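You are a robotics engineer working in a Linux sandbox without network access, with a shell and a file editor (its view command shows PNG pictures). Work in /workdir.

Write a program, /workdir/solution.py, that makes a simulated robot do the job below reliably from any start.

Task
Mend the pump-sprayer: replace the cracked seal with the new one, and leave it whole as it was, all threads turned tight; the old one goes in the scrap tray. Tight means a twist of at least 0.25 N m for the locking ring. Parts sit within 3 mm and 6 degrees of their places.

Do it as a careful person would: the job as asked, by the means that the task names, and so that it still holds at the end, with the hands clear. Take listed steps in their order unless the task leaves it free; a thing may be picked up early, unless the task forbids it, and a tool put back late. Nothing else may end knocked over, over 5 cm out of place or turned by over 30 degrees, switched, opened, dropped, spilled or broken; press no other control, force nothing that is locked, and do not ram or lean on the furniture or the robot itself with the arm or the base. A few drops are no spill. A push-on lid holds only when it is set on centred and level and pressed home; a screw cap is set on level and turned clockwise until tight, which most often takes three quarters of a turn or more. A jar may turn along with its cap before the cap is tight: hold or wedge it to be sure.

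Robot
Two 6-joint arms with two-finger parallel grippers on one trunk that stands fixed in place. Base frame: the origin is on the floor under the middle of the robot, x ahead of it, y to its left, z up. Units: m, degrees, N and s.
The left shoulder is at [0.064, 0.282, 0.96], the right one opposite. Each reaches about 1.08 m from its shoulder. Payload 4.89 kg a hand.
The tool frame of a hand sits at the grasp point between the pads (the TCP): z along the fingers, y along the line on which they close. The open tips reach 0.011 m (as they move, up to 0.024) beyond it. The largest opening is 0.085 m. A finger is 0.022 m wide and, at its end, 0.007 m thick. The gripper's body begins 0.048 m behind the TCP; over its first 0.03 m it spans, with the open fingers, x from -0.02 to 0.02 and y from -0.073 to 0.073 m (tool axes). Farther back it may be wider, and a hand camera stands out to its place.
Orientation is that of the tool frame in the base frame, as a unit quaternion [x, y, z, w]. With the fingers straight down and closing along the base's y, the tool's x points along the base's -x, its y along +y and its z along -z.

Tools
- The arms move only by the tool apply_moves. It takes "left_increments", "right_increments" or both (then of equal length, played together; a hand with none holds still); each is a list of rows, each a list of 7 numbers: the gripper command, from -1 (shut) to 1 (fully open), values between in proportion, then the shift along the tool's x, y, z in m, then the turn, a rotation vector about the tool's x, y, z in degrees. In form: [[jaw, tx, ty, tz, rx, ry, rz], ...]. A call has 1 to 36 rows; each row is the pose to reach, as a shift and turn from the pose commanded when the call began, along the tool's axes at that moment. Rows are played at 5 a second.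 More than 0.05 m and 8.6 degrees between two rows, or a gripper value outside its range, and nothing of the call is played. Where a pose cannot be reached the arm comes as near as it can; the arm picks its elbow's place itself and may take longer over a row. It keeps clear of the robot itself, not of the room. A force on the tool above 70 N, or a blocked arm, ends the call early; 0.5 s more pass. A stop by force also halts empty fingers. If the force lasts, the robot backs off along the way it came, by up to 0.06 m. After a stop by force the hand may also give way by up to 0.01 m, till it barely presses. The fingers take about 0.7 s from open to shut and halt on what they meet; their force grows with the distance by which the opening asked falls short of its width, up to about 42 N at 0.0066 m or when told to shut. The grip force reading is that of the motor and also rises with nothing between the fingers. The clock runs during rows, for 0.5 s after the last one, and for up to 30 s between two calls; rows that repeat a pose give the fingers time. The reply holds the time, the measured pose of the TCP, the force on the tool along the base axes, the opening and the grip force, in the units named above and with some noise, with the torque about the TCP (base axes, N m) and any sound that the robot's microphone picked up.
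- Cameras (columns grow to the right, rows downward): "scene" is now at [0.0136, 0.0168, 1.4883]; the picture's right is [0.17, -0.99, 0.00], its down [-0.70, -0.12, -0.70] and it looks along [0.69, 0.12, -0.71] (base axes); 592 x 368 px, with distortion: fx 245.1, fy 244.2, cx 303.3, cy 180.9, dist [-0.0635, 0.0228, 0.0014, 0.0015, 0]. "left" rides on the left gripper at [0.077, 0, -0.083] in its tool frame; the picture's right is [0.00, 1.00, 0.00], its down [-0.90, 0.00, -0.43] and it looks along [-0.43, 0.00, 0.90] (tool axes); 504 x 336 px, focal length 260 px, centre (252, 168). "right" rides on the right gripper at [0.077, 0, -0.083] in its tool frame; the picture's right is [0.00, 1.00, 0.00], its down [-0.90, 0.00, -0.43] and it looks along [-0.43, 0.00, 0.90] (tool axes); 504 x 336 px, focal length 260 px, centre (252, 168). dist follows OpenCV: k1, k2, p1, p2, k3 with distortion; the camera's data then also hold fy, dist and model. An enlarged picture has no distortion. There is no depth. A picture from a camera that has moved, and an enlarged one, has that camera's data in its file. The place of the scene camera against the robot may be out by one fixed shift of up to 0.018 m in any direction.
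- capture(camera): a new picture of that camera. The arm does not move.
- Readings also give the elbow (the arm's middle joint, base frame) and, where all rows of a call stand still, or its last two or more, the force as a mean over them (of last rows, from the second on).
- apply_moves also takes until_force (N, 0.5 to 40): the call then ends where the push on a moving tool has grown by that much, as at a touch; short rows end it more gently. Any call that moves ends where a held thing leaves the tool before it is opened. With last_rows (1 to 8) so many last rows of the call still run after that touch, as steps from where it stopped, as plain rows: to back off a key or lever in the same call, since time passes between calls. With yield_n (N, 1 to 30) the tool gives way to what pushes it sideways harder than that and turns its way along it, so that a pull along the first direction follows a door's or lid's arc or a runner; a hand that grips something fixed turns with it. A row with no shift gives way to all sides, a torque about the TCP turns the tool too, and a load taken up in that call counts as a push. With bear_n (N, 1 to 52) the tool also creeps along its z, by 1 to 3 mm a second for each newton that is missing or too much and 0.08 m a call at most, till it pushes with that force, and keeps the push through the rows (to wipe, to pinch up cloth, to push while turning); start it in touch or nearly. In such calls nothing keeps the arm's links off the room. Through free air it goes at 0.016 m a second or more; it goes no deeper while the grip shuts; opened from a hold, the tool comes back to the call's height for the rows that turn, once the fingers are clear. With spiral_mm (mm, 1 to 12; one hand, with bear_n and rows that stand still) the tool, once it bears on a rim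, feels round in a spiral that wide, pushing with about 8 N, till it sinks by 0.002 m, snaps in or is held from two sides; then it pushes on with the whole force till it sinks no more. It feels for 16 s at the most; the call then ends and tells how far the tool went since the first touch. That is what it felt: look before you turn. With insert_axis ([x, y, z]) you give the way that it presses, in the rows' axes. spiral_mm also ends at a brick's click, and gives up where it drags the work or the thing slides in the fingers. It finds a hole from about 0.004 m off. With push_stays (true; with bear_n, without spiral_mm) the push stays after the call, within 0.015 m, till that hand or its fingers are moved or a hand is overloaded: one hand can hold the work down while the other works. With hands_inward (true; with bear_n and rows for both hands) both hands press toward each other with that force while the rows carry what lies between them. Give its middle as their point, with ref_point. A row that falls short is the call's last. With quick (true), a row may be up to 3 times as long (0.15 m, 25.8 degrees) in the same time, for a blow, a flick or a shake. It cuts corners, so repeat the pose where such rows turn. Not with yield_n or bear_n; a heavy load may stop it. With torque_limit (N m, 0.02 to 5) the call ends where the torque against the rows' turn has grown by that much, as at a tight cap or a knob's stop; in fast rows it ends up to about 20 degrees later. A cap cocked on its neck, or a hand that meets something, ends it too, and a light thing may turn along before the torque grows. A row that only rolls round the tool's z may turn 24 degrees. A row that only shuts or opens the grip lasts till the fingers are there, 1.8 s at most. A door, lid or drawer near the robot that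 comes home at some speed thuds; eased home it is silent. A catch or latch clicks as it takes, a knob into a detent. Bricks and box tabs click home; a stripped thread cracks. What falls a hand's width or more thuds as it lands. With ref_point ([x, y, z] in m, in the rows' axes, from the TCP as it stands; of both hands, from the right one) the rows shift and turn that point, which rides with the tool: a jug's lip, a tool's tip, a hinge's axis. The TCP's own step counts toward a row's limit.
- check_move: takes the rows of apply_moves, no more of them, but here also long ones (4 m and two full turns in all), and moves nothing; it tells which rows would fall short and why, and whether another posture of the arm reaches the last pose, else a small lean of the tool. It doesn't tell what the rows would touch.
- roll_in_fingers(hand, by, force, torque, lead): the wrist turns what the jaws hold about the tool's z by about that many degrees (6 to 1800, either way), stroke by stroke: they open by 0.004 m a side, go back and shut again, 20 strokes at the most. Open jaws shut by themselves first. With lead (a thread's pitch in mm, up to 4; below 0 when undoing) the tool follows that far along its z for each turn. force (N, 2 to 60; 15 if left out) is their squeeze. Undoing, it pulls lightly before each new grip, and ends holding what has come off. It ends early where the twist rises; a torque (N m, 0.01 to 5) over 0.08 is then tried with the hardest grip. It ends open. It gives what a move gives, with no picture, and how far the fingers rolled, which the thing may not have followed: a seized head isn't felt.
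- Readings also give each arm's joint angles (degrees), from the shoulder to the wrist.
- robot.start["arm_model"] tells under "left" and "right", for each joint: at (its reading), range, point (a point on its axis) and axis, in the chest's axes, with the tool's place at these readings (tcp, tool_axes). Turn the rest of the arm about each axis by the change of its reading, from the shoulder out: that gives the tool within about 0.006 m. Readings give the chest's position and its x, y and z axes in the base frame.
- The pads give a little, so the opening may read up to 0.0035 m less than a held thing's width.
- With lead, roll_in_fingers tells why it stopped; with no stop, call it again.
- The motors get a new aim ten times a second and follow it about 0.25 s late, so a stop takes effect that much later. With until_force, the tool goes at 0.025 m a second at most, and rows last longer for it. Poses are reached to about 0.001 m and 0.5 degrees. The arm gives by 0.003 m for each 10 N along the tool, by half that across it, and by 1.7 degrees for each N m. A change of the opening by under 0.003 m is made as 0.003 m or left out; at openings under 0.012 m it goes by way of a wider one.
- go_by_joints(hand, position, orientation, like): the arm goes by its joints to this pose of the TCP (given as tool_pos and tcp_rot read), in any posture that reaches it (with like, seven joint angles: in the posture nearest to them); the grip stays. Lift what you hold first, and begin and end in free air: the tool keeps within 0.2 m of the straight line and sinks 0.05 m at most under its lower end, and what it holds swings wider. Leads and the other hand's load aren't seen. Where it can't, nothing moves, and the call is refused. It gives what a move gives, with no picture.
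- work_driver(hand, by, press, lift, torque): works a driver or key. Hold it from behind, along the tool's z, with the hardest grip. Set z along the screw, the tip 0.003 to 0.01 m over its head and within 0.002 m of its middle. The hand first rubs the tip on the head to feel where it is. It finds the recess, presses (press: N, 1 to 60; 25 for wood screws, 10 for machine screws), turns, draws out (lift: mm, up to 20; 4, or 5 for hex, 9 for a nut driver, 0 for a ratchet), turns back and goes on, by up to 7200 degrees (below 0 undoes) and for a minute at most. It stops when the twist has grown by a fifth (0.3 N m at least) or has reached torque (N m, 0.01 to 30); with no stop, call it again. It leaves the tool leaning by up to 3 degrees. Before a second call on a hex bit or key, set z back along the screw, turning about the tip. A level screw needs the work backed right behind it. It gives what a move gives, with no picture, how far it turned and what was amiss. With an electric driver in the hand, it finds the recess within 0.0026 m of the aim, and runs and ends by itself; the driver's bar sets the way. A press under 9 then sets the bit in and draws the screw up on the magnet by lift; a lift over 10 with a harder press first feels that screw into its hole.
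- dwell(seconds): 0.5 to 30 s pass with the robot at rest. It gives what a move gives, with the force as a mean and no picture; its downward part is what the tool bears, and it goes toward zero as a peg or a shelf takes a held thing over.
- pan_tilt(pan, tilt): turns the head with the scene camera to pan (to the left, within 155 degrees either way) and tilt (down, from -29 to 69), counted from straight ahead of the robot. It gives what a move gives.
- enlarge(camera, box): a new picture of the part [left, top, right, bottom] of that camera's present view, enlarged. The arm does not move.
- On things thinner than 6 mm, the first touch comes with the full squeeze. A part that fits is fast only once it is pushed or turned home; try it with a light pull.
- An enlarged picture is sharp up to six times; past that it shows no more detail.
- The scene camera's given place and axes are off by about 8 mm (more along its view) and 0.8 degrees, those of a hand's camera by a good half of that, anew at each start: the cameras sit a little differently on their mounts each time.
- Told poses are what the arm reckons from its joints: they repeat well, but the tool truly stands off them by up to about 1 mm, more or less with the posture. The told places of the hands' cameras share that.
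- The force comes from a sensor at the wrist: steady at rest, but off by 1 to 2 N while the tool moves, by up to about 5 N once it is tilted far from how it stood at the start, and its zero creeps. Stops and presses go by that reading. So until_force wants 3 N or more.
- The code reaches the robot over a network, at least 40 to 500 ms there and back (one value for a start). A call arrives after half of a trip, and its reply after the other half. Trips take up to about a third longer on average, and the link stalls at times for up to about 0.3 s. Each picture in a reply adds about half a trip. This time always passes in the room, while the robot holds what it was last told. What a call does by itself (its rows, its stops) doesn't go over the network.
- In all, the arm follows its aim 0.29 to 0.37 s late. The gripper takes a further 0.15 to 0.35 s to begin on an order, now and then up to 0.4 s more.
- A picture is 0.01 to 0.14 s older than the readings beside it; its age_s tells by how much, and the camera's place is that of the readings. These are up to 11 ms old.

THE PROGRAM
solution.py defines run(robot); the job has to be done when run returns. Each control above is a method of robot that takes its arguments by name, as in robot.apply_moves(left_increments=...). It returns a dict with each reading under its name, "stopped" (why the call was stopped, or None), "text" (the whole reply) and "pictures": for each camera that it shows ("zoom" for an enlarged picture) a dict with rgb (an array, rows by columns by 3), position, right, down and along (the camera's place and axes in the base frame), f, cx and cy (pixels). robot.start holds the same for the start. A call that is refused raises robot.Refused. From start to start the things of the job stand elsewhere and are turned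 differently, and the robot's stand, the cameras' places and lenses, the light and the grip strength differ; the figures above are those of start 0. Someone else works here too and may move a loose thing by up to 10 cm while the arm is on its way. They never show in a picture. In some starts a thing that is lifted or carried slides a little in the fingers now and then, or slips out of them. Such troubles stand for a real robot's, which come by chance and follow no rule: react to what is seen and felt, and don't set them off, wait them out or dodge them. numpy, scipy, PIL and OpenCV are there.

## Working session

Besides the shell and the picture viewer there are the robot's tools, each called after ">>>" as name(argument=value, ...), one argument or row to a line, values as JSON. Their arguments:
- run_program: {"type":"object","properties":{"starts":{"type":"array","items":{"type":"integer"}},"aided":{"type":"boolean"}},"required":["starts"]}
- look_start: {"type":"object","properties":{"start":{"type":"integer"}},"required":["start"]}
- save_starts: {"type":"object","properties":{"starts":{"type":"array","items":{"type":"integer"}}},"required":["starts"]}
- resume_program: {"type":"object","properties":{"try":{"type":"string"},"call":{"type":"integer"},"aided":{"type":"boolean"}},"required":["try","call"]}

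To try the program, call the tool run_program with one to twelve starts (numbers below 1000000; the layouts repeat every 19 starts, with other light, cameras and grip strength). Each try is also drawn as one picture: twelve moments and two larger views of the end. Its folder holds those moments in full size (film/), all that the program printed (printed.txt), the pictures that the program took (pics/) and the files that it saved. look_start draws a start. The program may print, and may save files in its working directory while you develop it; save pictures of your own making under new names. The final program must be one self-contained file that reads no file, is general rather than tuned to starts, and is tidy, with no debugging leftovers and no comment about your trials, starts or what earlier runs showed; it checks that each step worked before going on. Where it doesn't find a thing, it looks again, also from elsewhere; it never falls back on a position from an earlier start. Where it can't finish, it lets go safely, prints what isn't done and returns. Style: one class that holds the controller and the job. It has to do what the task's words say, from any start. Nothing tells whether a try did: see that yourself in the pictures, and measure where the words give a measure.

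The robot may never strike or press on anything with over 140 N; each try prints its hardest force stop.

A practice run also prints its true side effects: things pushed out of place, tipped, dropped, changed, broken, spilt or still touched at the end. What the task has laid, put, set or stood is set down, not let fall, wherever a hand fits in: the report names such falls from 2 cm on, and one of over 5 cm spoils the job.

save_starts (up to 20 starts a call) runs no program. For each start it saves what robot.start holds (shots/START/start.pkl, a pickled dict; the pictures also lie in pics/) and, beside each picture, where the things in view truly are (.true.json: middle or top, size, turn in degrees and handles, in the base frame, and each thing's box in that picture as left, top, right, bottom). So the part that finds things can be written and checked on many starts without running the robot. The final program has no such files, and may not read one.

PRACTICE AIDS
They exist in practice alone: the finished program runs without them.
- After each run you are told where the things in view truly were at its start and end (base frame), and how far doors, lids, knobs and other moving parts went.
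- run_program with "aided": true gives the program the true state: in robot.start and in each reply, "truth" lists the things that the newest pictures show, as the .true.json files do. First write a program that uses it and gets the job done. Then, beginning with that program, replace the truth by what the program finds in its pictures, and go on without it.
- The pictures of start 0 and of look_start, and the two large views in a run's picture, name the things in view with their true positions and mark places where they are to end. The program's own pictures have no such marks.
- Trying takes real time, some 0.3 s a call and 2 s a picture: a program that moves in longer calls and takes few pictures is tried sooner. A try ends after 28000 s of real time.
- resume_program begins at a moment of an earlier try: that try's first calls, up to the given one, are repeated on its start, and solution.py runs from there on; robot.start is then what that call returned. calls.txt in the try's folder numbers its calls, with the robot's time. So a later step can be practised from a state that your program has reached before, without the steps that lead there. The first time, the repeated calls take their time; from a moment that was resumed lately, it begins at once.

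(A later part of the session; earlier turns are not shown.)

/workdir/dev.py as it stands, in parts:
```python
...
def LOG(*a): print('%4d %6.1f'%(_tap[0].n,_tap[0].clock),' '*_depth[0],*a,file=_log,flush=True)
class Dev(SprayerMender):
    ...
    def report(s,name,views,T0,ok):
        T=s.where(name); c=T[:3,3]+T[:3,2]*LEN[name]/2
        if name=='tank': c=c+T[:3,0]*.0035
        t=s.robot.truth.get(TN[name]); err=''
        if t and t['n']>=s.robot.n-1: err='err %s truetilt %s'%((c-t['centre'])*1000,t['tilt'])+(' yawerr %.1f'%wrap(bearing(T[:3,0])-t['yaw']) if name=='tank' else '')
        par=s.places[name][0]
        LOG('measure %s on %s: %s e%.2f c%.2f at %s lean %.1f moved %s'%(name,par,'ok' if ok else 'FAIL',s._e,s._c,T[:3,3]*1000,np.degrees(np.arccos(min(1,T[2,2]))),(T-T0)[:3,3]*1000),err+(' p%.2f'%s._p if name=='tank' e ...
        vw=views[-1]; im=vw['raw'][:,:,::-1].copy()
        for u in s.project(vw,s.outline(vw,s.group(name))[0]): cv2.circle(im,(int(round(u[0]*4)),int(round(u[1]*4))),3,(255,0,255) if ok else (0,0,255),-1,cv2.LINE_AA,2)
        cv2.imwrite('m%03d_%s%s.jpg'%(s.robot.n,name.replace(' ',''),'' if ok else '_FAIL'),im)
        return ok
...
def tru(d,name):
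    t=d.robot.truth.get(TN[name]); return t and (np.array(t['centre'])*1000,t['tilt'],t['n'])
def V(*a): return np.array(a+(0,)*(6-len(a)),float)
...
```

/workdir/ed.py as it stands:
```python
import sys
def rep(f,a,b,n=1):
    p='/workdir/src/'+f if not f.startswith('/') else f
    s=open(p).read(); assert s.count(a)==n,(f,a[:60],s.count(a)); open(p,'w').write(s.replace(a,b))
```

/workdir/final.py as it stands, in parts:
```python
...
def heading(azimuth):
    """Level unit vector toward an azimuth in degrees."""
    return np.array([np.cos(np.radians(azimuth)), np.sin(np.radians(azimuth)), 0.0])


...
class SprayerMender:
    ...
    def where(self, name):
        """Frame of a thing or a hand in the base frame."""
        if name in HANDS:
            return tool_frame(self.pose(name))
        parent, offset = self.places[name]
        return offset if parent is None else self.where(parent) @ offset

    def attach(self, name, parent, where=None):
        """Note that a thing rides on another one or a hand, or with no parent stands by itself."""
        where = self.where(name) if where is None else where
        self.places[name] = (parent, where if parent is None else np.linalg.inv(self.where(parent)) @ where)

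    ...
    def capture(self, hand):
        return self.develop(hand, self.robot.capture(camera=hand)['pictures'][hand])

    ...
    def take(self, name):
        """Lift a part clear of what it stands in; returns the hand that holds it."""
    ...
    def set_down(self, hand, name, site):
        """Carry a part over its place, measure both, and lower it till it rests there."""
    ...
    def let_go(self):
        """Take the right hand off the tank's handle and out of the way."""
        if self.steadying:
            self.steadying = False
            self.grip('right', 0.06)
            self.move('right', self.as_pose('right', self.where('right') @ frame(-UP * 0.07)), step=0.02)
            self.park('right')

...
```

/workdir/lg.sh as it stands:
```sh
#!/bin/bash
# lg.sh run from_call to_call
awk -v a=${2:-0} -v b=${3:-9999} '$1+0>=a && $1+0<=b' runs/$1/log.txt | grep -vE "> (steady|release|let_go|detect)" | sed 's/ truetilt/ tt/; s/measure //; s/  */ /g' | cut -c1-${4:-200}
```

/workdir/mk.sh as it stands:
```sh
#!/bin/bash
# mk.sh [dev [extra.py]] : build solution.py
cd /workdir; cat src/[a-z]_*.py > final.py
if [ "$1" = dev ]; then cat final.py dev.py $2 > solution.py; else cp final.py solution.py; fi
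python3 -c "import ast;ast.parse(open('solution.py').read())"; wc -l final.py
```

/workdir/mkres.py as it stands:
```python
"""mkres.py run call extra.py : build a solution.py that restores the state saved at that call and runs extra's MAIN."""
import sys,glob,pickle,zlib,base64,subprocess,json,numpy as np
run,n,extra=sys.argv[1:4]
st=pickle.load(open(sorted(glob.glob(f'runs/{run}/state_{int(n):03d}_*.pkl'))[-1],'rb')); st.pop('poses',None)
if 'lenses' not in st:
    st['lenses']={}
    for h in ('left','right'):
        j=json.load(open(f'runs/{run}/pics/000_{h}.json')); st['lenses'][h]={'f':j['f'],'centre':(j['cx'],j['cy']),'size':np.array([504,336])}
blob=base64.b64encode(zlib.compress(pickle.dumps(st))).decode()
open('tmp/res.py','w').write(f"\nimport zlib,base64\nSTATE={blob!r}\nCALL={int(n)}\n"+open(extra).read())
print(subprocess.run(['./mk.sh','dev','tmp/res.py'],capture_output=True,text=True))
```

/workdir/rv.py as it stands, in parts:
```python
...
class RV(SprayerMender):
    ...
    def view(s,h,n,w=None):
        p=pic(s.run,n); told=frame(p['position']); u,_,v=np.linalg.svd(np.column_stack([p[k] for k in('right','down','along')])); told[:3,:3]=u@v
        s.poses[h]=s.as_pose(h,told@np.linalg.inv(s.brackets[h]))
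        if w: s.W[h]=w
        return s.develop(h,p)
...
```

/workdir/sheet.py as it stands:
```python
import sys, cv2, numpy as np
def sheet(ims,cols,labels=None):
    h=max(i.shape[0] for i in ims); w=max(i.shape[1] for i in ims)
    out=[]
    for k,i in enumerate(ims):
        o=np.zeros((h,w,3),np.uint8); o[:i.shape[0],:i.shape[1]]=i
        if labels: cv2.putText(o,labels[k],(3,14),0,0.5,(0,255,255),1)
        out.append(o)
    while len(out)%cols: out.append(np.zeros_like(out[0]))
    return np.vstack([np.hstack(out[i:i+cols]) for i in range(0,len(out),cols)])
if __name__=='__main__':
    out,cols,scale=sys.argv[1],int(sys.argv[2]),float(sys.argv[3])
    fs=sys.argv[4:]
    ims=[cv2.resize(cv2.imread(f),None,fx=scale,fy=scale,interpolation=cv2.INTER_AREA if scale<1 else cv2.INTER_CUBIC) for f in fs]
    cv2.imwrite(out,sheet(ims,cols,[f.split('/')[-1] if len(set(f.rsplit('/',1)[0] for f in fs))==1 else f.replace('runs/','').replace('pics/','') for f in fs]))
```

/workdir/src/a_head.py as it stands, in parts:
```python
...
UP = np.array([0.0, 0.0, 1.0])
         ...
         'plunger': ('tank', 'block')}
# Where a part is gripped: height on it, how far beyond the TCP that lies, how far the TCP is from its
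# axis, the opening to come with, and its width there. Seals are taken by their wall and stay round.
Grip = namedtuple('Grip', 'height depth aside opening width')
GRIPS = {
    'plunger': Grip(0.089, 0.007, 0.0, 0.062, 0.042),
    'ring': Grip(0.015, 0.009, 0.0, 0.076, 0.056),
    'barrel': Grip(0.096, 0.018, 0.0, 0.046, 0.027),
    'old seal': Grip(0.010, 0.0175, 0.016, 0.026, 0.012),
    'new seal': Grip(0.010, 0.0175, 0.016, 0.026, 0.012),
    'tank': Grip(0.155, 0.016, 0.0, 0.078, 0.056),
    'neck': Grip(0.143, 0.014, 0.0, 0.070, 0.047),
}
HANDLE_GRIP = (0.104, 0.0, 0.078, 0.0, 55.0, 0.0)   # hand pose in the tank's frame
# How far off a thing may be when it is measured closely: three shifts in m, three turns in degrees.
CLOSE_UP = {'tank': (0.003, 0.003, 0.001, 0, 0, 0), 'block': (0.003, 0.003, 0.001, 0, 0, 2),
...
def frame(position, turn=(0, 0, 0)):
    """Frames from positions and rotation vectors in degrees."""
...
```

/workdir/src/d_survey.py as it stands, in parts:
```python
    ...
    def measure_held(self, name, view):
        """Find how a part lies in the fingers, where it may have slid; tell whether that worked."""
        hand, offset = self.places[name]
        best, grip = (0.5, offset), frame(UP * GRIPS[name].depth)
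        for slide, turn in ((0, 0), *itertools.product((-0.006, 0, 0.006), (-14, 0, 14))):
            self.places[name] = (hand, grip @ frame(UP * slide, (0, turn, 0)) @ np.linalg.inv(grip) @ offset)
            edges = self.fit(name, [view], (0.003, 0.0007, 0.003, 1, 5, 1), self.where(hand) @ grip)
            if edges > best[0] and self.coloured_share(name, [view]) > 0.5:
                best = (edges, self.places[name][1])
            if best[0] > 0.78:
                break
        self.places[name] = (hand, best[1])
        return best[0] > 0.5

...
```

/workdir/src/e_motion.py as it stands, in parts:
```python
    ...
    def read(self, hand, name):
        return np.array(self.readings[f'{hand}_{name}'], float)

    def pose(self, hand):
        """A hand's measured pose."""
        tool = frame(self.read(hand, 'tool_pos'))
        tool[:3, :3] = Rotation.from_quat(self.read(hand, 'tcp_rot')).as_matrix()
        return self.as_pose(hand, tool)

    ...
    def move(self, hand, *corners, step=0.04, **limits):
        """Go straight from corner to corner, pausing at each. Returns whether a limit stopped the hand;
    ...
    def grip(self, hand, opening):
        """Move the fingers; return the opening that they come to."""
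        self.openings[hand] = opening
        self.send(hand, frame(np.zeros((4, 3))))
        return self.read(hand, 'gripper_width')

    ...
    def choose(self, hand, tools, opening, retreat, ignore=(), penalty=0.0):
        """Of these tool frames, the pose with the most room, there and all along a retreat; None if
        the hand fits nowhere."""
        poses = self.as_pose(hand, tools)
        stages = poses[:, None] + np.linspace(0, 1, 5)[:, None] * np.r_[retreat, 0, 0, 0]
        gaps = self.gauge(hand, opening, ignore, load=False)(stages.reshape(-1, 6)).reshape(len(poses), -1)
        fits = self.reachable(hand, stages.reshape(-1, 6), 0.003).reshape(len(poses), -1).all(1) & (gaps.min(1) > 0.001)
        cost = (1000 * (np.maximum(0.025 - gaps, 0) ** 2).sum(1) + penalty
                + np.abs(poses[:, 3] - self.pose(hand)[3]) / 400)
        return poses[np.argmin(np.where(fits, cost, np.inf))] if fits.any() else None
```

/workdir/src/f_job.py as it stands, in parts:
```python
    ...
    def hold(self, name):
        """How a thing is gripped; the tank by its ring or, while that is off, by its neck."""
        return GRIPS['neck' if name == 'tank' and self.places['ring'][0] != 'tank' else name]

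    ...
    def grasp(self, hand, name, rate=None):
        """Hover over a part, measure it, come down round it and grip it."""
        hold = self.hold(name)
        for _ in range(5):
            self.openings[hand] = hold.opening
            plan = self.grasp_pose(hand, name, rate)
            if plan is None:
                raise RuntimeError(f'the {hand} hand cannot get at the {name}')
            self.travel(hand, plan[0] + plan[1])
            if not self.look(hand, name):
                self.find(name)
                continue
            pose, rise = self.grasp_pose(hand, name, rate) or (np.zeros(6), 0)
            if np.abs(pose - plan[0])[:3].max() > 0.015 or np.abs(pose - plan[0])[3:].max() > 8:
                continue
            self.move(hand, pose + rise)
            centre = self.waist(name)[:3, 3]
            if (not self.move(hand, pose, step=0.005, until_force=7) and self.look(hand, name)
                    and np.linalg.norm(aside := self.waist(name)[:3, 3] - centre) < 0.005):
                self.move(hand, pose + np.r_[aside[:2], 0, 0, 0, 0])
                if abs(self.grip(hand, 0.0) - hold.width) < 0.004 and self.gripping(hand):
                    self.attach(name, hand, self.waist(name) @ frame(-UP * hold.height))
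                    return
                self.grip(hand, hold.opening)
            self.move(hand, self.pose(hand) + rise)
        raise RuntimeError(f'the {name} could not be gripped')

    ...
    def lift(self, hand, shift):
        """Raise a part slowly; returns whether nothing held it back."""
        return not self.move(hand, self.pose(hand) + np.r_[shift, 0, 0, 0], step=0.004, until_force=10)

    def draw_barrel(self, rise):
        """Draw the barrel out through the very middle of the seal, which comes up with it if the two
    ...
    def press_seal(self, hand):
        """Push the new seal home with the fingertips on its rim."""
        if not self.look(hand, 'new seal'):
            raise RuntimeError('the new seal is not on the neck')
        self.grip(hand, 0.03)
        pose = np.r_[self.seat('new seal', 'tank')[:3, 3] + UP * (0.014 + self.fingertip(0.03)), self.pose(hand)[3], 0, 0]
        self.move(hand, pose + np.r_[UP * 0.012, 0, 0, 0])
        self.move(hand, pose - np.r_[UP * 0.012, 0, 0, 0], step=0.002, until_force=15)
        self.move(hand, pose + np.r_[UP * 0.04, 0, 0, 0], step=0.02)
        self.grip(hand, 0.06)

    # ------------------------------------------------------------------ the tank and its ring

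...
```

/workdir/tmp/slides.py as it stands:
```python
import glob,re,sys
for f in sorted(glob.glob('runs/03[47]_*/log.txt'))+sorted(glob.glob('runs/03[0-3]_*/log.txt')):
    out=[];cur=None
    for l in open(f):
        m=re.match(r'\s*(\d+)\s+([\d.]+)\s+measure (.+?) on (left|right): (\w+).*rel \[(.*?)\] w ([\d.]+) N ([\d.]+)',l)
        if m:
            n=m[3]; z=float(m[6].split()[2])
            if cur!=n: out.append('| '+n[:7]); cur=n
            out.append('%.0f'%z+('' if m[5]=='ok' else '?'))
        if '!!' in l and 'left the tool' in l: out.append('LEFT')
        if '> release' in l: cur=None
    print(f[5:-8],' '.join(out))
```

```bash
cd /workdir && for s in 229 240; do echo == $s; awk '/> transfer old seal/{p=1} /> review/{if(p) exit} p' runs/043_start$s/log.txt | tr -s ' ' | sed 's/measure //;s/truetilt/tt/' | grep -v "tank on None" | cut -c1-190; done
```

```text
== 229
 142 363.9 > transfer old seal tray
 142 363.9 > take old seal
 142 363.9 > steady
 142 363.9 > grasp left old seal
 142 363.9 travel left [ 627.5 0.2 1126. 230. 0. 0. ]
 144 370.0 guarded left free short [0.2 0.1 0.1] z 1126.1 F [-0.1 -0.2 0.4]
 145 370.0 old seal on tank: ok e0.79 c0.89 at [ 639.9 -10.1 1052.3] lean 1.0 moved [ 0.6 0.3 -2.2] err [ 0. 0. -1.7] tt 0 rel [ -0.7 0.8 141.9] 
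 145 370.0 travel left [ 638.7 6. 1126. 185. 0. 0. ]
 147 373.1 old seal on tank: ok e0.83 c0.87 at [ 640.7 -10.2 1052.3] lean 0.2 moved [ 0.4 -0. -0.4] err [ 0.7 -0.2 -1.7] tt 0 rel [ -0.5 1.1 141.5] 
 149 378.0 guarded left free short [-0.1 0.2 -0.2] z 1080.8 F [-0.6 -0.3 0.2]
 150 378.0 old seal on tank: ok e0.80 c0.93 at [ 641.2 -10. 1051.3] lean 0.7 moved [ 0.5 0. -0.3] err [ 1.2 0.1 -2.7] tt 0 rel [ -0.3 1.7 141.2] 
 152 381.8 grip left 0.0 -> 0.0123 N 40.7 F [-2.3 -1.9 -0.1]
 152 381.8 lift [0.0, 0.0, 30.0]
 153 384.4 guarded left free short [-0.1 0.3 0.2] z 1111.3 F [-0.7 0.1 -0.5]
 154 384.4 old seal on left: ok e0.76 c0.87 at [ 642. -9.4 1082.1] lean 0.9 moved [ 0.8 0.2 -1.6] err [ 1.1 -0.4 -1.9] tt 0 rel [ -1.5 -15.4 29.2] w 12.3 N 40.4
 154 384.4 > let_go
 155 387.2 grip right 0.06 -> 0.0598 N 0.1 F [-1. -0.9 -2.4]
 156 389.1 travel right [ 360. -420. 1300. 180. 0. 0.]
 157 396.4 > set_down left old seal tray
 157 396.4 travel left [459.6 51.6 972.6 170.6 0.4 0.1]
 159 407.8 guarded left free short [-0.7 0.2 0.3] z 972.9 F [-0.2 0. 0.1]
 160 407.8 tray on None: ok e0.93 c0.98 at [433.7 40.5 909.4] lean 0.0 moved [-0.4 0.4 0.4] err [-0.3 -0.5 -0.1] tt 0 
 161 407.8 old seal on left: ok e0.86 c0.93 at [457.6 36. 944.1] lean 0.7 moved [-0.4 -0.2 0.2] err [ 0.7 -0. -1.9] tt 0 rel [ -1.2 -15.7 28.9] w 12.3 N 40.9
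 163 412.1 guarded left stop short [ 0.3 -0.2 5.9] z 941.3 F [-0.1 -0.2 0.5]
 163 412.1 > release left old seal tray
 164 413.9 grip left 0.026 -> 0.0262 N 0.0 F [-0.5 -0.3 -0.1]
 166 415.6 tray on None: FAIL e0.13 c-1.00 at [433.7 40.5 909.4] lean 0.0 moved [0. 0. 0.] err [-0.3 -0.5 -0.1] tt 0 
 166 415.6 old seal on tray: FAIL e0.08 c-1.00 at [434.5 40.3 912.5] lean 0.2 moved [0. 0. 0.] err [ 2.5 6.4 -47.5] tt 1 rel [-0.5 -0.7 3.1] 
== 240
 141 372.8 > transfer old seal tray
 141 372.8 > take old seal
 141 372.8 > steady
 141 372.8 > grasp left old seal
 141 372.8 travel left [ 694.8 110.2 1126.2 202.9 0. 0. ]
 143 379.1 guarded left free short [-0.4 0.2 -0.3] z 1125.9 F [-1. 0.1 0.7]
 144 379.1 old seal on tank: ok e0.85 c0.90 at [ 701.4 96.1 1052.1] lean 0.5 moved [ 0.7 0.7 -1.5] err [ 0.5 0.1 -1.9] tt 0 rel [ -0.8 0.8 142.7] 
 144 379.1 travel left [ 703.5 111.9 1126.2 172.9 0. 0. ]
 146 382.0 old seal on tank: ok e0.79 c0.85 at [ 700.9 95.7 1054. ] lean 0.9 moved [-0.2 -0.6 1.4] err [-0.2 -0.4 -0. ] tt 0 rel [ -0.2 0.5 144.1] 
 148 387.1 guarded left free short [-0.1 -0.4 0.3] z 1081.8 F [-0.8 0.6 0.6]
 149 387.1 old seal on tank: ok e0.84 c0.94 at [ 700.6 95.7 1054.7] lean 1.3 moved [-0.8 0.3 0.2] err [-0.6 -0.2 0.7] tt 0 rel [ -0.6 -0.2 144.3] 
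 151 391.4 grip left 0.0 -> 0.012 N 25.8 F [ 0.5 -1.2 0.4]
 151 391.4 lift [0.0, 0.0, 30.0]
 152 394.2 guarded left free short [-0.3 0.3 -0.5] z 1111.2 F [-1. 0.3 0.3]
 153 394.2 old seal on left: ok e0.77 c0.90 at [ 701. 95.9 1082.1] lean 0.3 moved [ 1.1 -0.2 -2.1] err [ 1. -0.1 -1.9] tt 1 rel [ -0.9 -16.1 29.1] w 12.0 N 25.5
 153 394.2 > let_go
 154 397.1 grip right 0.06 -> 0.0609 N 0.0 F [-3.1 2.5 0.6]
 155 399.1 travel right [ 360. -420. 1300. 180. 0. 0.]
 156 405.1 > set_down left old seal tray
 156 405.1 travel left [544.3 54.4 972.9 191.8 -0.1 -0.2]
 158 416.7 guarded left free short [-0.8 -0.6 -0.2] z 972.7 F [-1.3 0.2 0.5]
 159 416.7 tray on None: ok e0.84 c0.96 at [523.8 33.7 909.8] lean 0.0 moved [-0.1 -0.2 0.4] err [-0.2 0.7 0.3] tt 0 
 160 416.7 old seal on left: ok e0.82 c0.95 at [547.4 38.5 943.4] lean 2.2 moved [-0.1 0.1 -0.1] err [ 0.7 0.6 -1.6] tt 2 rel [ -0.9 -15.9 29.2] w 11.7 N 25.9
 162 421.3 guarded left stop short [ 0.4 -0.3 6. ] z 941.8 F [-0.5 0. 1.7]
 162 421.3 > release left old seal tray
 163 423.3 grip left 0.026 -> 0.0261 N 0.0 F [-1.1 0.1 0.3]
 165 425.0 tray on None: FAIL e0.16 c-1.00 at [523.8 33.7 909.8] lean 0.0 moved [0. 0. 0.] err [-1.2 1.7 0.3] tt 0 
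 165 425.0 old seal on tray: FAIL e0.08 c-1.00 at [524.5 33.2 912.7] lean 0.1 moved [0. 0. 0.] err [ -0.5 7.2 -47.3] tt 1 rel [-0.8 -0.2 2.9] 
```

```bash
cd /workdir && python3 sheet.py tmp/s.png 3 1 runs/043_start229/m161_old* runs/043_start229/m166_old* runs/043_start240/m165_old* $(ls runs/043_start243/m*newseal* | sed -n '5,7p'); for s in 243; do echo == $s; awk '/> transfer new seal/{p=1} /> review/{if(p) exit} p' runs/043_start$s/log.txt | tr -s ' ' | sed 's/measure //;s/truetilt/tt/' | cut -c1-190 | tail -14; done
```

```text
== 243
 203 517.5 guarded left free short [ 0.3 0. -0.1] z 968.0 F [ 0.9 0.8 -1.3]
 204 517.5 new seal on left: ok e0.95 c1.00 at [704.7 -76.7 939. ] lean 1.7 moved [ 0.2 -0.4 -1.4] err [ 0.9 0.4 -1. ] tt 2 rel [-0.3 16.1 29. ] w 11.9 N 36.4
 204 517.5 > set_down left new seal tank
 204 517.5 travel left [ 682.1 50.8 1113.4 190.9 1.8 -0.2]
 206 525.7 guarded left free short [-0.1 -0.6 0.4] z 1113.8 F [ 0.8 0.8 -0.9]
 207 525.7 tank on None: ok e0.85 c0.88 at [656.5 66.1 909.5] lean 0.0 moved [ 0.8 4. -1.4] err [ 0.4 -0.2 -0.5] tt 0 yawerr -0.2 p0.76 
 208 525.7 new seal on left: ok e0.97 c1.00 at [ 680.5 66.1 1084.8] lean 0.3 moved [ 0.2 -0.3 -0.1] err [ 1.6 0.1 -1.2] tt 0 rel [-0.5 15.8 29.1] w 11.9 N 36.2
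 210 530.2 guarded left stop short [ 0. -0.4 8.3] z 1084.8 F [ 0.5 1.1 -0.3]
 210 530.2 > release left new seal tank
 211 532.1 grip left 0.026 -> 0.0261 N 0.0 F [ 0.6 0.1 -0.7]
 212 533.8 > press_seal left
 213 533.8 tank on None: FAIL e0.48 c-1.00 at [656.5 66.1 909.5] lean 0.0 moved [0. 0. 0.] err [ 0.4 -0.2 -0.5] tt 0 yawerr -0.2 p-1.00 
 213 533.8 new seal on tank: FAIL e0.08 c-1.00 at [ 657.2 66.4 1055.9] lean 0.3 moved [0. 0. 0.] err [ 3.2 -6.6 -47.1] tt 1 rel [ -0.5 0.5 146.4] 
 213 533.8 RAISE press_seal RuntimeError('the new seal is not on the neck')
```

View /workdir/tmp/s.png

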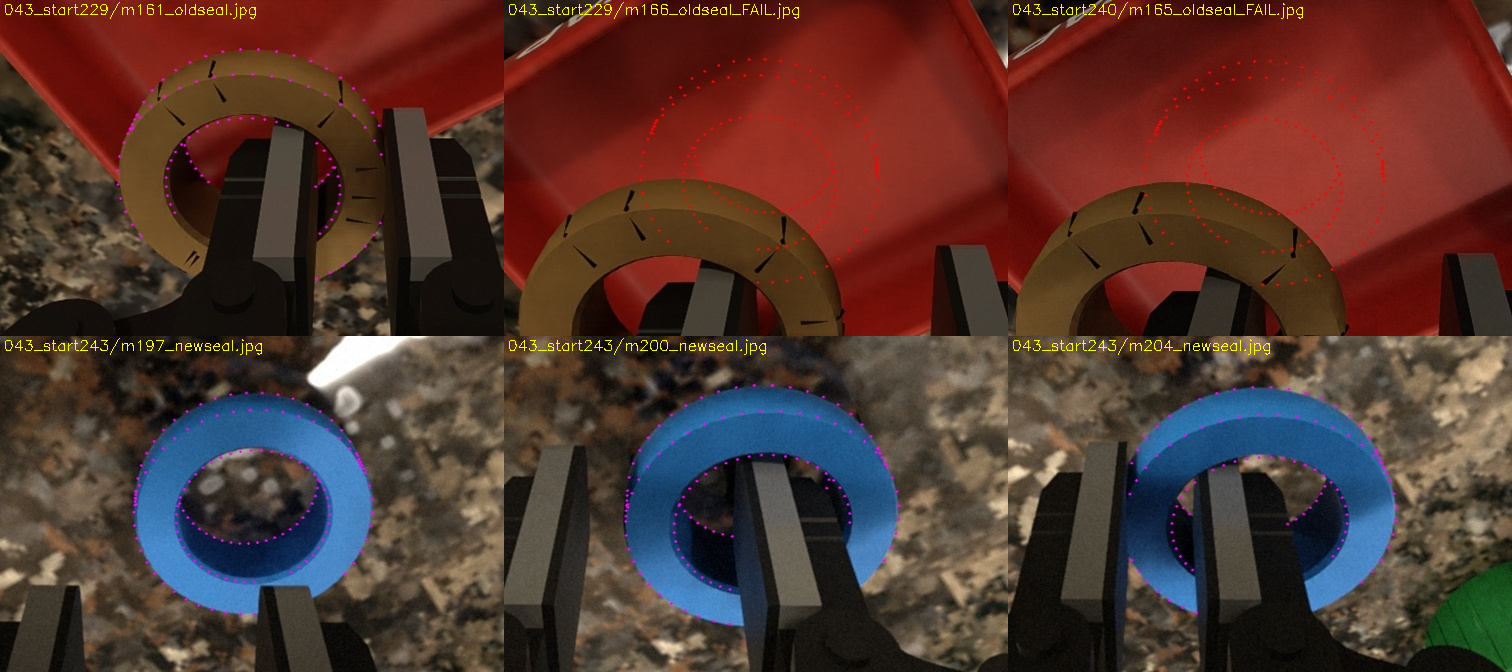

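```bash
cd /workdir && sed -i "s#sorted(glob.glob('runs/03\[47\]_\*/log.txt'))+sorted(glob.glob('runs/03\[0-3\]_\*/log.txt'))#sorted(glob.glob('runs/'+sys.argv[1]+'_*/log.txt'))#" tmp/slides.py && python3 tmp/slides.py 043 | cut -c1-250; grep -h "old seal" runs/043_start243/log.txt | tr -s ' ' | sed 's/measure //;s/truetilt/tt/' | cut -c1-170 | head -24; grep -h "grip left" runs/043_start243/log.txt | tail -12 | tr -s ' '; for s in 240 205 202 243 229 232; do grep -A22 "> draw_barrel" runs/043_start$s/log.txt | grep -E " lift|FAIL" | awk '{printf "%s%s%s ",$4,$5,$6}'; echo; done
```

```text
043_start202 | plunger 96 96 | ring 25 25 | barrel 115 118 | old sea 27 27 | new sea 28 29 | barrel 115 114 | ring 24 25 | plunger 97 99
043_start205 | plunger 97 98 | ring 25 25 | barrel 115 115 | old sea 28 30 | old sea 34 34 33 33 33 34 | old sea 31 27 24 | old sea 32 28 | new sea 28 25 25 | new sea 29 28 | barrel 115 115 | ring 24 24 | plunger 96 96
043_start229 | plunger 97 96 | ring 26 26 | barrel 114 114 | old sea 29 29
043_start232 | plunger 95 95 | ring 25 25 | barrel 116 115 | old sea 28 28 | new sea 27 27 | barrel 114 114 | ring 25 25 | plunger 96 97
043_start240 | plunger 95 95 | ring 26 26 | barrel 115 115 | old sea 29 29 | old sea 28 28 | new sea 28 29 | barrel 114 114 | ring 24 24 | plunger 97 97
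043_start243 | plunger 97 98 97 | ring 26 25 | barrel 114 115 | old sea 28 28 | new sea 29 29
 130 360.3 old seal on tank: ok e0.94 c0.93 at [ 655.6 64.2 1053.8] lean 0.1 moved [-0.1 0. -0.3] err [ 0.6 -0.8 -0.2] tt 0 rel [ -0. -0.1 143.7] 
 132 362.5 old seal on tank: ok e0.93 c0.92 at [ 655.6 64.4 1053.6] lean 0.1 moved [ 0.1 0.2 -0.2] err [ 0.6 -0.6 -0.4] tt 0 rel [ -0.2 -0.1 143.4] 
 134 364.7 old seal on tank: ok e0.94 c0.94 at [ 655.4 64.3 1053.3] lean 0.1 moved [-0.2 -0.1 -0.3] err [ 0.4 -0.7 -0.7] tt 0 rel [ -0. -0.3 143.1] 
 136 367.9 old seal on tank: ok e0.90 c0.91 at [ 655.6 64.6 1053.3] lean 0.2 moved [ 0.2 0.3 -0. ] err [-0.4 0.7 -0.7] tt 0 rel [ -0.4 -0.2 143.1] 
 146 386.8 > transfer old seal tray
 146 386.8 > take old seal
 146 386.8 > grasp left old seal
 149 392.8 old seal on tank: ok e0.91 c0.95 at [ 656.1 64.8 1053. ] lean 0.9 moved [ 1. 0. -1.1] err [ 0.2 0.9 -1. ] tt 0 rel [ -0.8 0.7 142. ] 
 152 397.8 old seal on tank: ok e0.89 c0.98 at [ 656.4 65.3 1051.6] lean 0.7 moved [ 0.3 0.7 -1. ] err [ 0.4 1.3 -2.4] tt 0 rel [ -1.6 0.7 141. ] 
 154 401.1 old seal on tank: ok e0.86 c0.96 at [ 655.4 65.2 1052. ] lean 0.6 moved [-0. 0.2 -0.3] err [-0.7 1.3 -2. ] tt 0 rel [ -1.8 0.6 140.7] 
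 156 403.3 old seal on tank: ok e0.91 c0.97 at [ 655. 65.2 1051.4] lean 0.8 moved [-1.7 -0.6 0.5] err [-1.1 1.2 -2.6] tt 0 rel [ -0.6 -0.8 141.1] 
 159 409.2 old seal on tank: ok e0.97 c0.99 at [ 656.2 65.3 1051.6] lean 0.8 moved [1.6 0.5 0.1] err [ 0.3 1.4 -2.4] tt 0 rel [ -1.6 0.6 141.2] 
 159 409.2 RAISE grasp RuntimeError('the old seal could not be gripped')
 159 409.2 RAISE take RuntimeError('the old seal could not be gripped')
 172 435.7 > take old seal
 172 435.7 > grasp left old seal
 175 456.5 old seal on tank: ok e0.96 c0.95 at [ 656.5 63.9 1053.4] lean 0.5 moved [-0.4 0.4 1.1] err [ 0.4 -0.2 -0.6] tt 0 rel [ -1.8 0.1 142.3] 
 178 461.3 old seal on tank: ok e0.89 c0.95 at [ 656.4 63.8 1053.3] lean 0.4 moved [-0. -0.1 0.1] err [ 0.4 -0.2 -0.7] tt 0 rel [ -1.8 0.1 142.4] 
 182 468.0 old seal on left: ok e0.85 c0.94 at [ 656.7 62.9 1083.6] lean 0.3 moved [ 0.4 0.4 -0.7] err [ 0.7 -1.1 -0.4] tt 0 rel [ -0.6 -16.7 28. ] w 13.3 N 35.7
 185 477.6 > set_down left old seal tray
 189 489.1 old seal on left: ok e0.82 c0.96 at [472.8 53. 945.2] lean 0.3 moved [-0.3 -0. 0. ] err [ 0.8 0.1 -0.8] tt 0 rel [ -0.3 -16.7 28. ] w 13.3 N 35.9
 191 493.7 > release left old seal tray
 194 497.5 old seal on tray: ok e0.80 c0.84 at [449.1 45.2 910.7] lean 0.2 moved [ 0.5 0.2 -2.4] err [ 2.1 0.1 -3.3] tt 0 rel [-1.3 -0.1 0.9] 
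 84 238.8 grip left 0.0 -> 0.0551 N 35.4 F [ 0. 0.5 -0.6]
 87 252.5 grip left 0.076 -> 0.076 N 0.1 F [-0.3 1. -0.5]
 96 272.9 grip left 0.0 -> 0.0568 N 36.3 F [ 0.3 0.1 -0.3]
 99 286.6 grip left 0.076 -> 0.0757 N 0.0 F [0.8 0.7 0. ]
 108 306.7 grip left 0.0 -> 0.0568 N 35.6 F [ 0.8 0.5 -0.3]
 118 338.4 grip left 0.076 -> 0.0757 N 0.0 F [ 0.7 0.7 -1.2]
 128 357.6 grip left 0.0 -> 0.0267 N 35.5 F [ 0.3 1.1 -0.6]
 144 385.1 grip left 0.046 -> 0.0455 N 0.1 F [ 0.4 1.2 -0.7]
 180 465.2 grip left 0.0 -> 0.0133 N 35.7 F [ 0.3 3.9 -0.4]
 192 495.8 grip left 0.026 -> 0.0261 N 0.1 F [ 0.9 0.9 -0.5]
 202 514.8 grip left 0.0 -> 0.0119 N 36.0 F [ 0.8 1.2 -0.5]
 211 532.1 grip left 0.026 -> 0.0261 N 0.0 F [ 0.6 0.1 -0.7]
[0.0,0.0,30.0] [-0.9,0.17,15.1] [0.16,0.09,14.6] [-0.3,-0.12,36.21] 
[0.0,0.0,30.0] [0.84,0.61,15.4] [0.8,0.47,15.3] [-0.32,-0.47,35.35] 
[0.0,0.0,30.0] [1.33,1.41,14.8] [0.76,-0.03,15.7] [-1.28,0.06,35.37] 
[0.0,0.0,30.0] [0.92,0.23,15.5] [0.02,0.39,14.5] [0.12,-0.41,35.64] 
[0.0,0.0,30.0] [-0.6,0.02,15.2] [-0.44,-0.1,15.5] [0.13,-0.05,34.92] 
[0.0,0.0,30.0] [-0.73,-0.34,15.2] [0.35,-0.63,15.2] [-0.41,0.16,35.54] 
```

```bash
cd /workdir && ls runs/043_start229/*.pkl | tail -2; cat > tmp/p.py <<'E'
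from ed import rep
rep('e_motion.py','''        cost = (1000 * (np.maximum(0.025 - gaps, 0) ** 2).sum(1) + penalty
                + np.abs(poses[:, 3] - self.pose(hand)[3]) / 400)
''','''        turn = np.abs(poses[:, 3] - self.pose(hand)[3])
        under = (turn < 5) & (np.linalg.norm((poses - self.pose(hand))[:, :2], axis=1) < 0.01)
        cost = 1000 * (np.maximum(0.025 - gaps, 0) ** 2).sum(1) + penalty + turn / 400 - 0.5 * under
''')
E
PYTHONPATH=. python3 tmp/p.py; cat > tmp/x12.py <<'E'
def MAIN(d):
    h='left'; name='old seal'
    d.take(name); d.let_go()
    def rel(tag):
        d.robot.capture(camera=h); t=tru(d,name); loc=(np.linalg.inv(d.where(h))@np.r_[t[0]/1000,1])[:3]*1000
        LOG('rel',tag,loc,t[1],'w %.1f'%(d.read(h,'gripper_width')*1000),'F',d.read(h,'contact_force'))
    def release(hand,name,site):
        rel('down'); d.attach(name,site); d.grip(h,.026); rel('open'); p=d.pose(h)
        d.move(h,p-V(0,0,.008),step=.002,until_force=5); rel('pushed')
        d.move(h,p+V(0,0,.016),step=.004); rel('up')
    d.release=release
    d.set_down(h,name,'tray')
    for k in range(11):
        t=tru(d,name)[0]/1000; az=d.pose(h)[3]+(15 if k<6 else -20)
        if t[2]>.926: LOG('STUCK'); break
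        p=V(t[0],t[1],t[2]-.007+.004+.0235,az); p[:3]+=heading(az+90)*.016*np.sign((d.pose(h)[:3]-t)@heading(az+90))
        d.move(h,p+V(0,0,.016)); d.move(h,p,step=.004); d.grip(h,0)
        q=p.copy(); q[:2]+=d.where('tray')[:2,3]-t[:2]
        d.move(h,p+V(0,0,.008),q+V(0,0,.008)); d.move(h,q-V(0,0,.005),step=.004,until_force=6); release(h,name,'tray')
E
python3 mkres.py 043_start229 142 tmp/x12.py
```

```text
runs/043_start229/state_235_make_room.pkl
runs/043_start229/state_251_make_room.pkl
CompletedProcess(args=['./mk.sh', 'dev', 'tmp/res.py'], returncode=0, stdout='1498 final.py\n', stderr='')
```

>>> resume_program(
  try="043_start229",
  call=142,
  aided=true,
)

```text
start 229: the program ran to its end; ended at 386 s after 13 calls; force stops 0; side effects: ps tank is still touched; picture: runs/044_start229/film.png
truly, at the start (base frame, m): pump sprayer tank middle [0.679, -0.061, 0.985], turned -70.0 degrees; new seal middle [0.557, -0.116, 0.917], turned 121.0 degrees; pump barrel middle [0.678, -0.057, 1.036], turned -70.0 degrees; pump plunger middle [0.678, -0.057, 1.069], turned -70.0 degrees; locking ring middle [0.678, -0.057, 1.061], turned -70.0 degrees; scrap top [0.434, 0.041, 0.914], turned -69.0 degrees; parts block middle [0.532, 0.151, 0.935], turned -45.0 degrees; scrap tray middle [0.434, 0.041, 0.922], turned -69.0 degrees
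truly, at the end (base frame, m): pump sprayer tank middle [0.641, -0.014, 0.985], turned -70.0 degrees; new seal middle [0.557, -0.116, 0.917], turned 121.0 degrees; pump barrel middle [0.553, 0.172, 0.967], turned -135.0 degrees; pump plunger middle [0.514, 0.131, 0.964], turned -75.0 degrees; locking ring middle [0.476, -0.07, 0.925], turned 45.0 degrees; cracked seal middle [0.639, -0.01, 1.061], turned -69.0 degrees; scrap top [0.434, 0.041, 0.914], turned -69.0 degrees; leaflet middle [0.858, 0.071, 1.043], turned -43.0 degrees; parts block middle [0.533, 0.151, 0.935], turned -45.0 degrees; scrap tray middle [0.434, 0.041, 0.922], turned -69.0 degrees
truly, parts that move: sink unit cupboard door turns from 0 (shut) to 94 (open) degrees: 0 at the start, 0 to 0 on the way, 0 at the end
Traceback (most recent call last):
  File "solution.py", line 1580, in run
    try: MAIN(d)
         ~~~~^^^
  File "solution.py", line 1590, in MAIN
    d.take(name); d.let_go()
    ~~~~~~^^^^^^
  File "solution.py", line 1562, in g
    r=f(s,*a,**k)
  File "solution.py", line 1094, in take
    raise RuntimeError(f'the {name} does not come free')
RuntimeError: the old seal does not come free
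```

```bash
cd /workdir && grep -E " rel (down|open|pushed|up)|STUCK|Error|!!" runs/044_start229/log.txt | tr -s ' ' | cut -d' ' -f5- | cut -c1-70 | paste - - - - | sed 's/F \[[^]]*\]//1;s/F \[[^]]*\]//1'
```

```text
take RuntimeError('the old seal does not come free')	does not come free')	does not come free	
```

```bash
cd /workdir && ./lg.sh 044_start229 140 900 190 | grep -v "tank on None" | head -20
```

```text
 143 365.0 > take old seal
 143 365.0 > grasp left old seal
 143 365.0 travel left [ 627.5 0.2 1126. 230. 0. 0. ]
 145 370.8 guarded left free short [-0.1 -0.3 1. ] z 1127.0 F [-0.8 -0.2 0. ]
 146 370.8 old seal on tank: ok e0.79 c0.87 at [ 640. -10.1 1052.8] lean 0.9 moved [ 0.6 0.1 -1.7] err [ 0. -0. -1.2] tt 0 rel [ -0.5 0.7 142.3] 
 148 375.5 guarded left free short [0. 0.4 0.5] z 1081.5 F [-0.4 -0.1 0.2]
 149 375.5 old seal on tank: ok e0.81 c0.96 at [ 640. -10.1 1052.2] lean 0.1 moved [ 0.1 -0.1 -0.6] err [-0. -0.1 -1.8] tt 0 rel [ -0.5 0.8 141.7] 
 151 379.3 grip left 0.0 -> 0.0133 N 41.0 F [-1.2 0.4 0.4]
 151 379.3 lift [0.0, 0.0, 30.0]
 152 380.7 guarded left stop short [ 0. -0.8 -24.2] z 1086.4 F [-1.1 -1. -0.1]
 153 382.0 guarded left stop short [0.4 1.1 8.4] z 1082.0 F [-0.7 0.8 -3. ]
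 154 383.9 grip left 0.026 -> 0.0259 N 0.1 F [-0.2 0. -0.1]
 155 385.6 RAISE take RuntimeError('the old seal does not come free')
 155 385.6 Traceback (most recent call last):
 155 385.6 END cpu 2 mem 157
```

```bash
cd /workdir && cat > tmp/p.py <<'E'
from ed import rep
s=open('src/a_head.py').read()
a=s.index("# Where a part is gripped"); b=s.index("HANDLE_GRIP =")
s=s[:a]+'''# Where a part is gripped: height on it, how far beyond the TCP that lies, how far the TCP is from its
# axis, the openings to come with and to squeeze with, and its width then. The old seal stands too little
# out of the neck for a safe grip across it, so it is taken by its wall.
Grip = namedtuple('Grip', 'height depth aside opening squeeze width')
GRIPS = {
    'plunger': Grip(0.089, 0.007, 0.0, 0.062, 0.0, 0.042),
    'ring': Grip(0.015, 0.009, 0.0, 0.076, 0.0, 0.056),
    'barrel': Grip(0.096, 0.018, 0.0, 0.046, 0.0, 0.027),
    'old seal': Grip(0.010, 0.019, 0.016, 0.026, 0.0, 0.012),
    'new seal': Grip(0.010, 0.016, 0.0, 0.062, 0.030, 0.032),
    'tank': Grip(0.155, 0.016, 0.0, 0.078, 0.0, 0.056),
    'neck': Grip(0.143, 0.014, 0.0, 0.070, 0.0, 0.047),
}
'''+s[b:]
open('src/a_head.py','w').write(s)
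rep('d_survey.py','''        best, grip = (0.5, offset), frame(UP * GRIPS[name].depth)
''','''        squash, across = np.eye(4), offset[1, :3]
        if name == 'new seal':
            squash[:3, :3] -= np.outer(across, across) * (1 - view['opening'] / 0.045)
        best, grip = (0.5, offset), frame(UP * GRIPS[name].depth)
''')
rep('d_survey.py',"np.linalg.inv(grip) @ offset)","np.linalg.inv(grip) @ offset @ squash)")
rep('d_survey.py',"best = (edges, self.places[name][1])","best = (edges, self.places[name][1] @ np.linalg.inv(squash))")
rep('f_job.py',"self.grip(hand, 0.0) - hold.width","self.grip(hand, hold.squeeze) - hold.width")
rep('f_job.py',"self.grip(hand, 0.06)\n\n    # ---","self.grip(hand, GRIPS['new seal'].opening)\n\n    # ---")
rep('f_job.py',"step=0.004, until_force=10)\n\n    def draw","step=0.004, until_force=15)\n\n    def draw")
E
PYTHONPATH=. python3 tmp/p.py; sed -i 's/t\[2\]-.007+.004+.0235/t[2]-.007+.0055+.0235/; s/p-V(0,0,.008),step=.002/p-V(0,0,.010),step=.002/' tmp/x12.py; python3 mkres.py 043_start229 142 tmp/x12.py
```

```text
CompletedProcess(args=['./mk.sh', 'dev', 'tmp/res.py'], returncode=0, stdout='1502 final.py\n', stderr='')
```

>>> resume_program(
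  try="043_start229",
  call=142,
  aided=true,
)

```text
start 229: the program ran to its end; ended at 451 s after 53 calls; force stops 0; side effects: ps scrap is still touched; picture: runs/045_start229/film.png
truly, at the start (base frame, m): pump sprayer tank middle [0.679, -0.061, 0.985], turned -70.0 degrees; new seal middle [0.557, -0.116, 0.917], turned 121.0 degrees; pump barrel middle [0.678, -0.057, 1.036], turned -70.0 degrees; pump plunger middle [0.678, -0.057, 1.069], turned -70.0 degrees; locking ring middle [0.678, -0.057, 1.061], turned -70.0 degrees; scrap top [0.434, 0.041, 0.914], turned -69.0 degrees; parts block middle [0.532, 0.151, 0.935], turned -45.0 degrees; scrap tray middle [0.434, 0.041, 0.922], turned -69.0 degrees
truly, at the end (base frame, m): pump sprayer tank middle [0.641, -0.014, 0.985], turned -70.0 degrees; new seal middle [0.557, -0.116, 0.917], turned 121.0 degrees; locking ring middle [0.476, -0.07, 0.925], turned 45.0 degrees; cracked seal middle [0.433, 0.039, 0.921], turned -58.0 degrees; scrap top [0.433, 0.042, 0.914], turned -68.0 degrees; scrap tray middle [0.433, 0.042, 0.922], turned -68.0 degrees; parts block middle [0.533, 0.151, 0.935], turned -45.0 degrees; leaflet middle [0.858, 0.071, 1.043], turned -43.0 degrees
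Traceback (most recent call last):
  File "solution.py", line 1584, in run
    try: MAIN(d)
         ~~~~^^^
  File "solution.py", line 1608, in MAIN
    d.move(h,p+V(0,0,.016)); d.move(h,p,step=.004); d.grip(h,0)
                             ~~~~~~^^^^^^^^^^^^^^^
  File "solution.py", line 1547, in move
    r=super().move(hand,*c,**k)
  File "solution.py", line 772, in move
    raise RuntimeError(f'the {hand} hand fell short of its aim')
RuntimeError: the left hand fell short of its aim
```

```bash
cd /workdir && grep -E "[0-9] +rel (down|open|pushed|up)|STUCK|Error|!!" runs/045_start229/log.txt | tr -s ' ' | cut -d' ' -f5- | sed 's/ w .*//' | cut -c1-70 | paste - - - - 
```

```text
down [ -0.6 -15.5 22.3] 2	open [ -0.9 -19.1 22.5] 0	pushed [ -1.2 -18.9 17. ] 0	up [ -0.2 -19.2 37.9] 0
down [ -0.9 -15.8 21.9] 1	open [ -1.1 -23.5 20.8] 1	pushed [ -0.8 -22.5 16.5] 0	up [ -0.8 -22.8 37.9] 0
down [ -0.7 -16.7 21.9] 1	open [ -0.2 -14.8 21.9] 0	pushed [ -0.3 -14.8 16.2] 0	up [ -0.3 -15. 37.8] 0
hand fell short of its aim')	fell short of its aim		
```

```bash
cd /workdir && sed -i 's/az=d.pose(h)\[3\]+(15 if k<6 else -20)/az=az0+(k*7%19-9)/; s/    for k in range(11):/    az0=d.pose(h)[3]\n    for k in range(16):/; s/q\[:2\]+=d.where(.tray.)\[:2,3\]-t\[:2\]/q[:2]+=d.where("tray")[:2,3]-t[:2]-(p-V(*t))[:2]*.4/' tmp/x12.py; python3 mkres.py 043_start229 142 tmp/x12.py
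```

```text
CompletedProcess(args=['./mk.sh', 'dev', 'tmp/res.py'], returncode=0, stdout='1502 final.py\n', stderr='')
```

>>> resume_program(
  try="043_start229",
  call=142,
  aided=true,
)

```text
start 229: the program ran to its end; ended at 431 s after 39 calls; force stops 0; side effects: ps old seal is still touched; picture: runs/046_start229/film.png
truly, at the start (base frame, m): pump sprayer tank middle [0.679, -0.061, 0.985], turned -70.0 degrees; new seal middle [0.557, -0.116, 0.917], turned 121.0 degrees; pump barrel middle [0.678, -0.057, 1.036], turned -70.0 degrees; pump plunger middle [0.678, -0.057, 1.069], turned -70.0 degrees; locking ring middle [0.678, -0.057, 1.061], turned -70.0 degrees; scrap top [0.434, 0.041, 0.914], turned -69.0 degrees; parts block middle [0.532, 0.151, 0.935], turned -45.0 degrees; scrap tray middle [0.434, 0.041, 0.922], turned -69.0 degrees
truly, at the end (base frame, m): pump sprayer tank middle [0.641, -0.014, 0.985], turned -70.0 degrees; new seal middle [0.557, -0.116, 0.917], turned 121.0 degrees; pump plunger middle [0.514, 0.131, 0.964], turned -75.0 degrees; locking ring middle [0.476, -0.07, 0.925], turned 45.0 degrees; cracked seal middle [0.443, 0.03, 0.937], turned -60.0 degrees; scrap top [0.436, 0.04, 0.914], turned -68.0 degrees; scrap tray middle [0.436, 0.04, 0.922], turned -68.0 degrees; parts block middle [0.533, 0.151, 0.935], turned -45.0 degrees; leaflet middle [0.858, 0.071, 1.043], turned -43.0 degrees
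```

```bash
cd /workdir && grep -E "[0-9] +rel (down|open|pushed|up)|STUCK|Error|!!" runs/046_start229/log.txt | tr -s ' ' | cut -d' ' -f5- | sed 's/ w .*//' | cut -c1-70 | paste - - - - 
```

```text
down [ -0.3 -16.1 22.3] 1	open [ -1.1 -21.8 22.3] 0	pushed [ -1.1 -21.8 16.6] 0	up [ -0.9 -22.2 38.5] 0
down [ -0.7 -15.4 22.4] 1	open [ -0.6 -23.3 21.4] 1	pushed [ -0.6 -23. 21.9] 1	up [ -0.9 -23.5 21.6] 1
			
```

```bash
cd /workdir && sed -i "s/Grip(0.010, 0.019, 0.016, 0.026, 0.0, 0.012)/Grip(0.010, 0.019, 0.016, 0.026, 0.011, 0.013)/" src/a_head.py; sed -i "s/d.grip(h,0)$/d.grip(h,.011)/; s/step=.002,until_force=5); rel('pushed')/step=.002,until_force=15); rel('pushed')/" tmp/x12.py; python3 mkres.py 043_start229 142 tmp/x12.py
```

```text
CompletedProcess(args=['./mk.sh', 'dev', 'tmp/res.py'], returncode=0, stdout='1502 final.py\n', stderr='')
```

>>> resume_program(
  try="043_start229",
  call=142,
  aided=true,
)

```text
start 229: the program ran to its end; ended at 662 s after 219 calls; force stops 0; side effects: none; picture: runs/047_start229/film.png
truly, at the start (base frame, m): pump sprayer tank middle [0.679, -0.061, 0.985], turned -70.0 degrees; new seal middle [0.557, -0.116, 0.917], turned 121.0 degrees; pump barrel middle [0.678, -0.057, 1.036], turned -70.0 degrees; pump plunger middle [0.678, -0.057, 1.069], turned -70.0 degrees; locking ring middle [0.678, -0.057, 1.061], turned -70.0 degrees; scrap top [0.434, 0.041, 0.914], turned -69.0 degrees; parts block middle [0.532, 0.151, 0.935], turned -45.0 degrees; scrap tray middle [0.434, 0.041, 0.922], turned -69.0 degrees
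truly, at the end (base frame, m): pump sprayer tank middle [0.641, -0.014, 0.985], turned -70.0 degrees; new seal middle [0.557, -0.116, 0.917], turned 121.0 degrees; locking ring middle [0.476, -0.07, 0.925], turned 45.0 degrees; cracked seal middle [0.439, 0.037, 0.921], turned -39.0 degrees; scrap top [0.435, 0.048, 0.914], turned -63.0 degrees; scrap tray middle [0.435, 0.048, 0.922], turned -63.0 degrees; parts block middle [0.533, 0.151, 0.935], turned -45.0 degrees; leaflet middle [0.858, 0.071, 1.043], turned -43.0 degrees
```

```bash
cd /workdir && grep -E "[0-9] +rel (down|open|pushed|up)|STUCK|Error|!!" runs/047_start229/log.txt | tr -s ' ' | cut -d' ' -f5- | sed 's/ w .*//' | cut -c1-70 | paste - - - - ; grep "grip left 0.011" runs/047_start229/log.txt | tr -s ' ' | cut -d' ' -f8,10 | tr '\n' ';'
```

```text
down [ -0.8 -15.7 22.1] 0	open [ -0.7 -15.8 22.1] 0	pushed [ -1.1 -15.4 16.3] 0	up [ -1.1 -16.4 33.8] 0
down [ -0.5 -15.7 22. ] 1	open [ -0.8 -22.7 21. ] 1	pushed [ -0.8 -22.2 16.3] 0	up [ -1.1 -22.7 34. ] 0
down [ -0.8 -15.9 21.8] 0	open [ -0.9 -16. 21.8] 0	pushed [ -1. -16.1 16.5] 0	up [ -0.9 -16.2 33.2] 0
down [ -0.6 -16.1 21.5] 0	open [ -0.7 -23.3 20.5] 0	pushed [ -0.1 -21.8 16.1] 0	up [ 1. -22. 32.7] 0
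down [ -0.3 -15.7 22. ] 0	open [ -0.4 -22.7 22. ] 0	pushed [ -1.5 -22. 16.2] 0	up [ -0.4 -22.6 33.9] 0
down [ -0.5 -16.4 22. ] 1	open [ -0.6 -22.8 21.9] 0	pushed [ -0.5 -22.7 16.2] 0	up [ -0.6 -22.7 33.4] 0
down [ -0.8 -15.5 22.1] 1	open [ -0.6 -15.6 22.1] 0	pushed [ -0.8 -15.7 16.3] 0	up [ -0.4 -16.1 34.1] 0
down [ -1.2 -16.1 22.3] 0	open [ -0.9 -23.2 22.3] 0	pushed [ -1.3 -22. 16.4] 0	up [ -1. -21.9 34.2] 0
down [ -0.7 -16.2 22. ] 1	open [ -0.6 -22.6 20.9] 1	pushed [ -0.4 -20.5 19.5] 4	up [ -0.7 -22.6 37.4] 0
down [ -0.9 -15.6 21.7] 1	open [ -0.4 -22.9 21.7] 0	pushed [ -0.4 -23. 16.4] 0	up [ -0.3 -22.8 33.4] 0
down [ -0.8 -16.7 22. ] 0	open [ -1.5 -16.1 22. ] 0	pushed [ -1.8 -15.9 16.2] 0	up [ -1.1 -16.1 34.3] 0
down [ -0.4 -16.3 22.1] 1	open [ -0. -22.7 21. ] 1	pushed [ -1.2 -22.1 16.3] 0	up [ -1.4 -21.9 33.7] 0
down [ -0.6 -15.3 22.7] 1	open [ -0.7 -15.4 22.7] 0	pushed [ -0.6 -15.5 16.4] 0	up [ -0.9 -15.5 35.2] 0
down [ -1.2 -16. 21.3] 1	open [ -1.3 -22.4 20.3] 1	pushed [ -1.3 -20.8 16.4] 0	up [ -1.4 -20.9 32.2] 0
down [ -0.7 -16.7 21.8] 1	open [ -0.9 -22.5 21.8] 0	pushed [ -0.9 -22.5 16.4] 0	up [ -1. -22.6 33.2] 0
down [ -0.3 -16.1 21.9] 0	open [ -0.3 -16.1 21.9] 0	pushed [ -0.4 -16.1 16.4] 0	up [ -0.3 -16.2 33. ] 0
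down [ -1.4 -15.9 22.5] 1	open [ -1.4 -15.9 22.5] 0	pushed [ -1.1 -16.1 16.3] 0	up [ -1.5 -16. 34.6] 0
0.0133 7.3;0.0123 4.9;0.0129 5.1;0.0133 9.2;0.0123 5.5;0.0129 5.6;0.0133 5.2;0.0123 6.7;0.0119 13.6;0.0129 8.6;0.0129 6.8;0.0123 3.9;0.0133 6.7;0.0133 7.3;0.0129 6.8;0.0133 6.2;0.0133 6.9;
```

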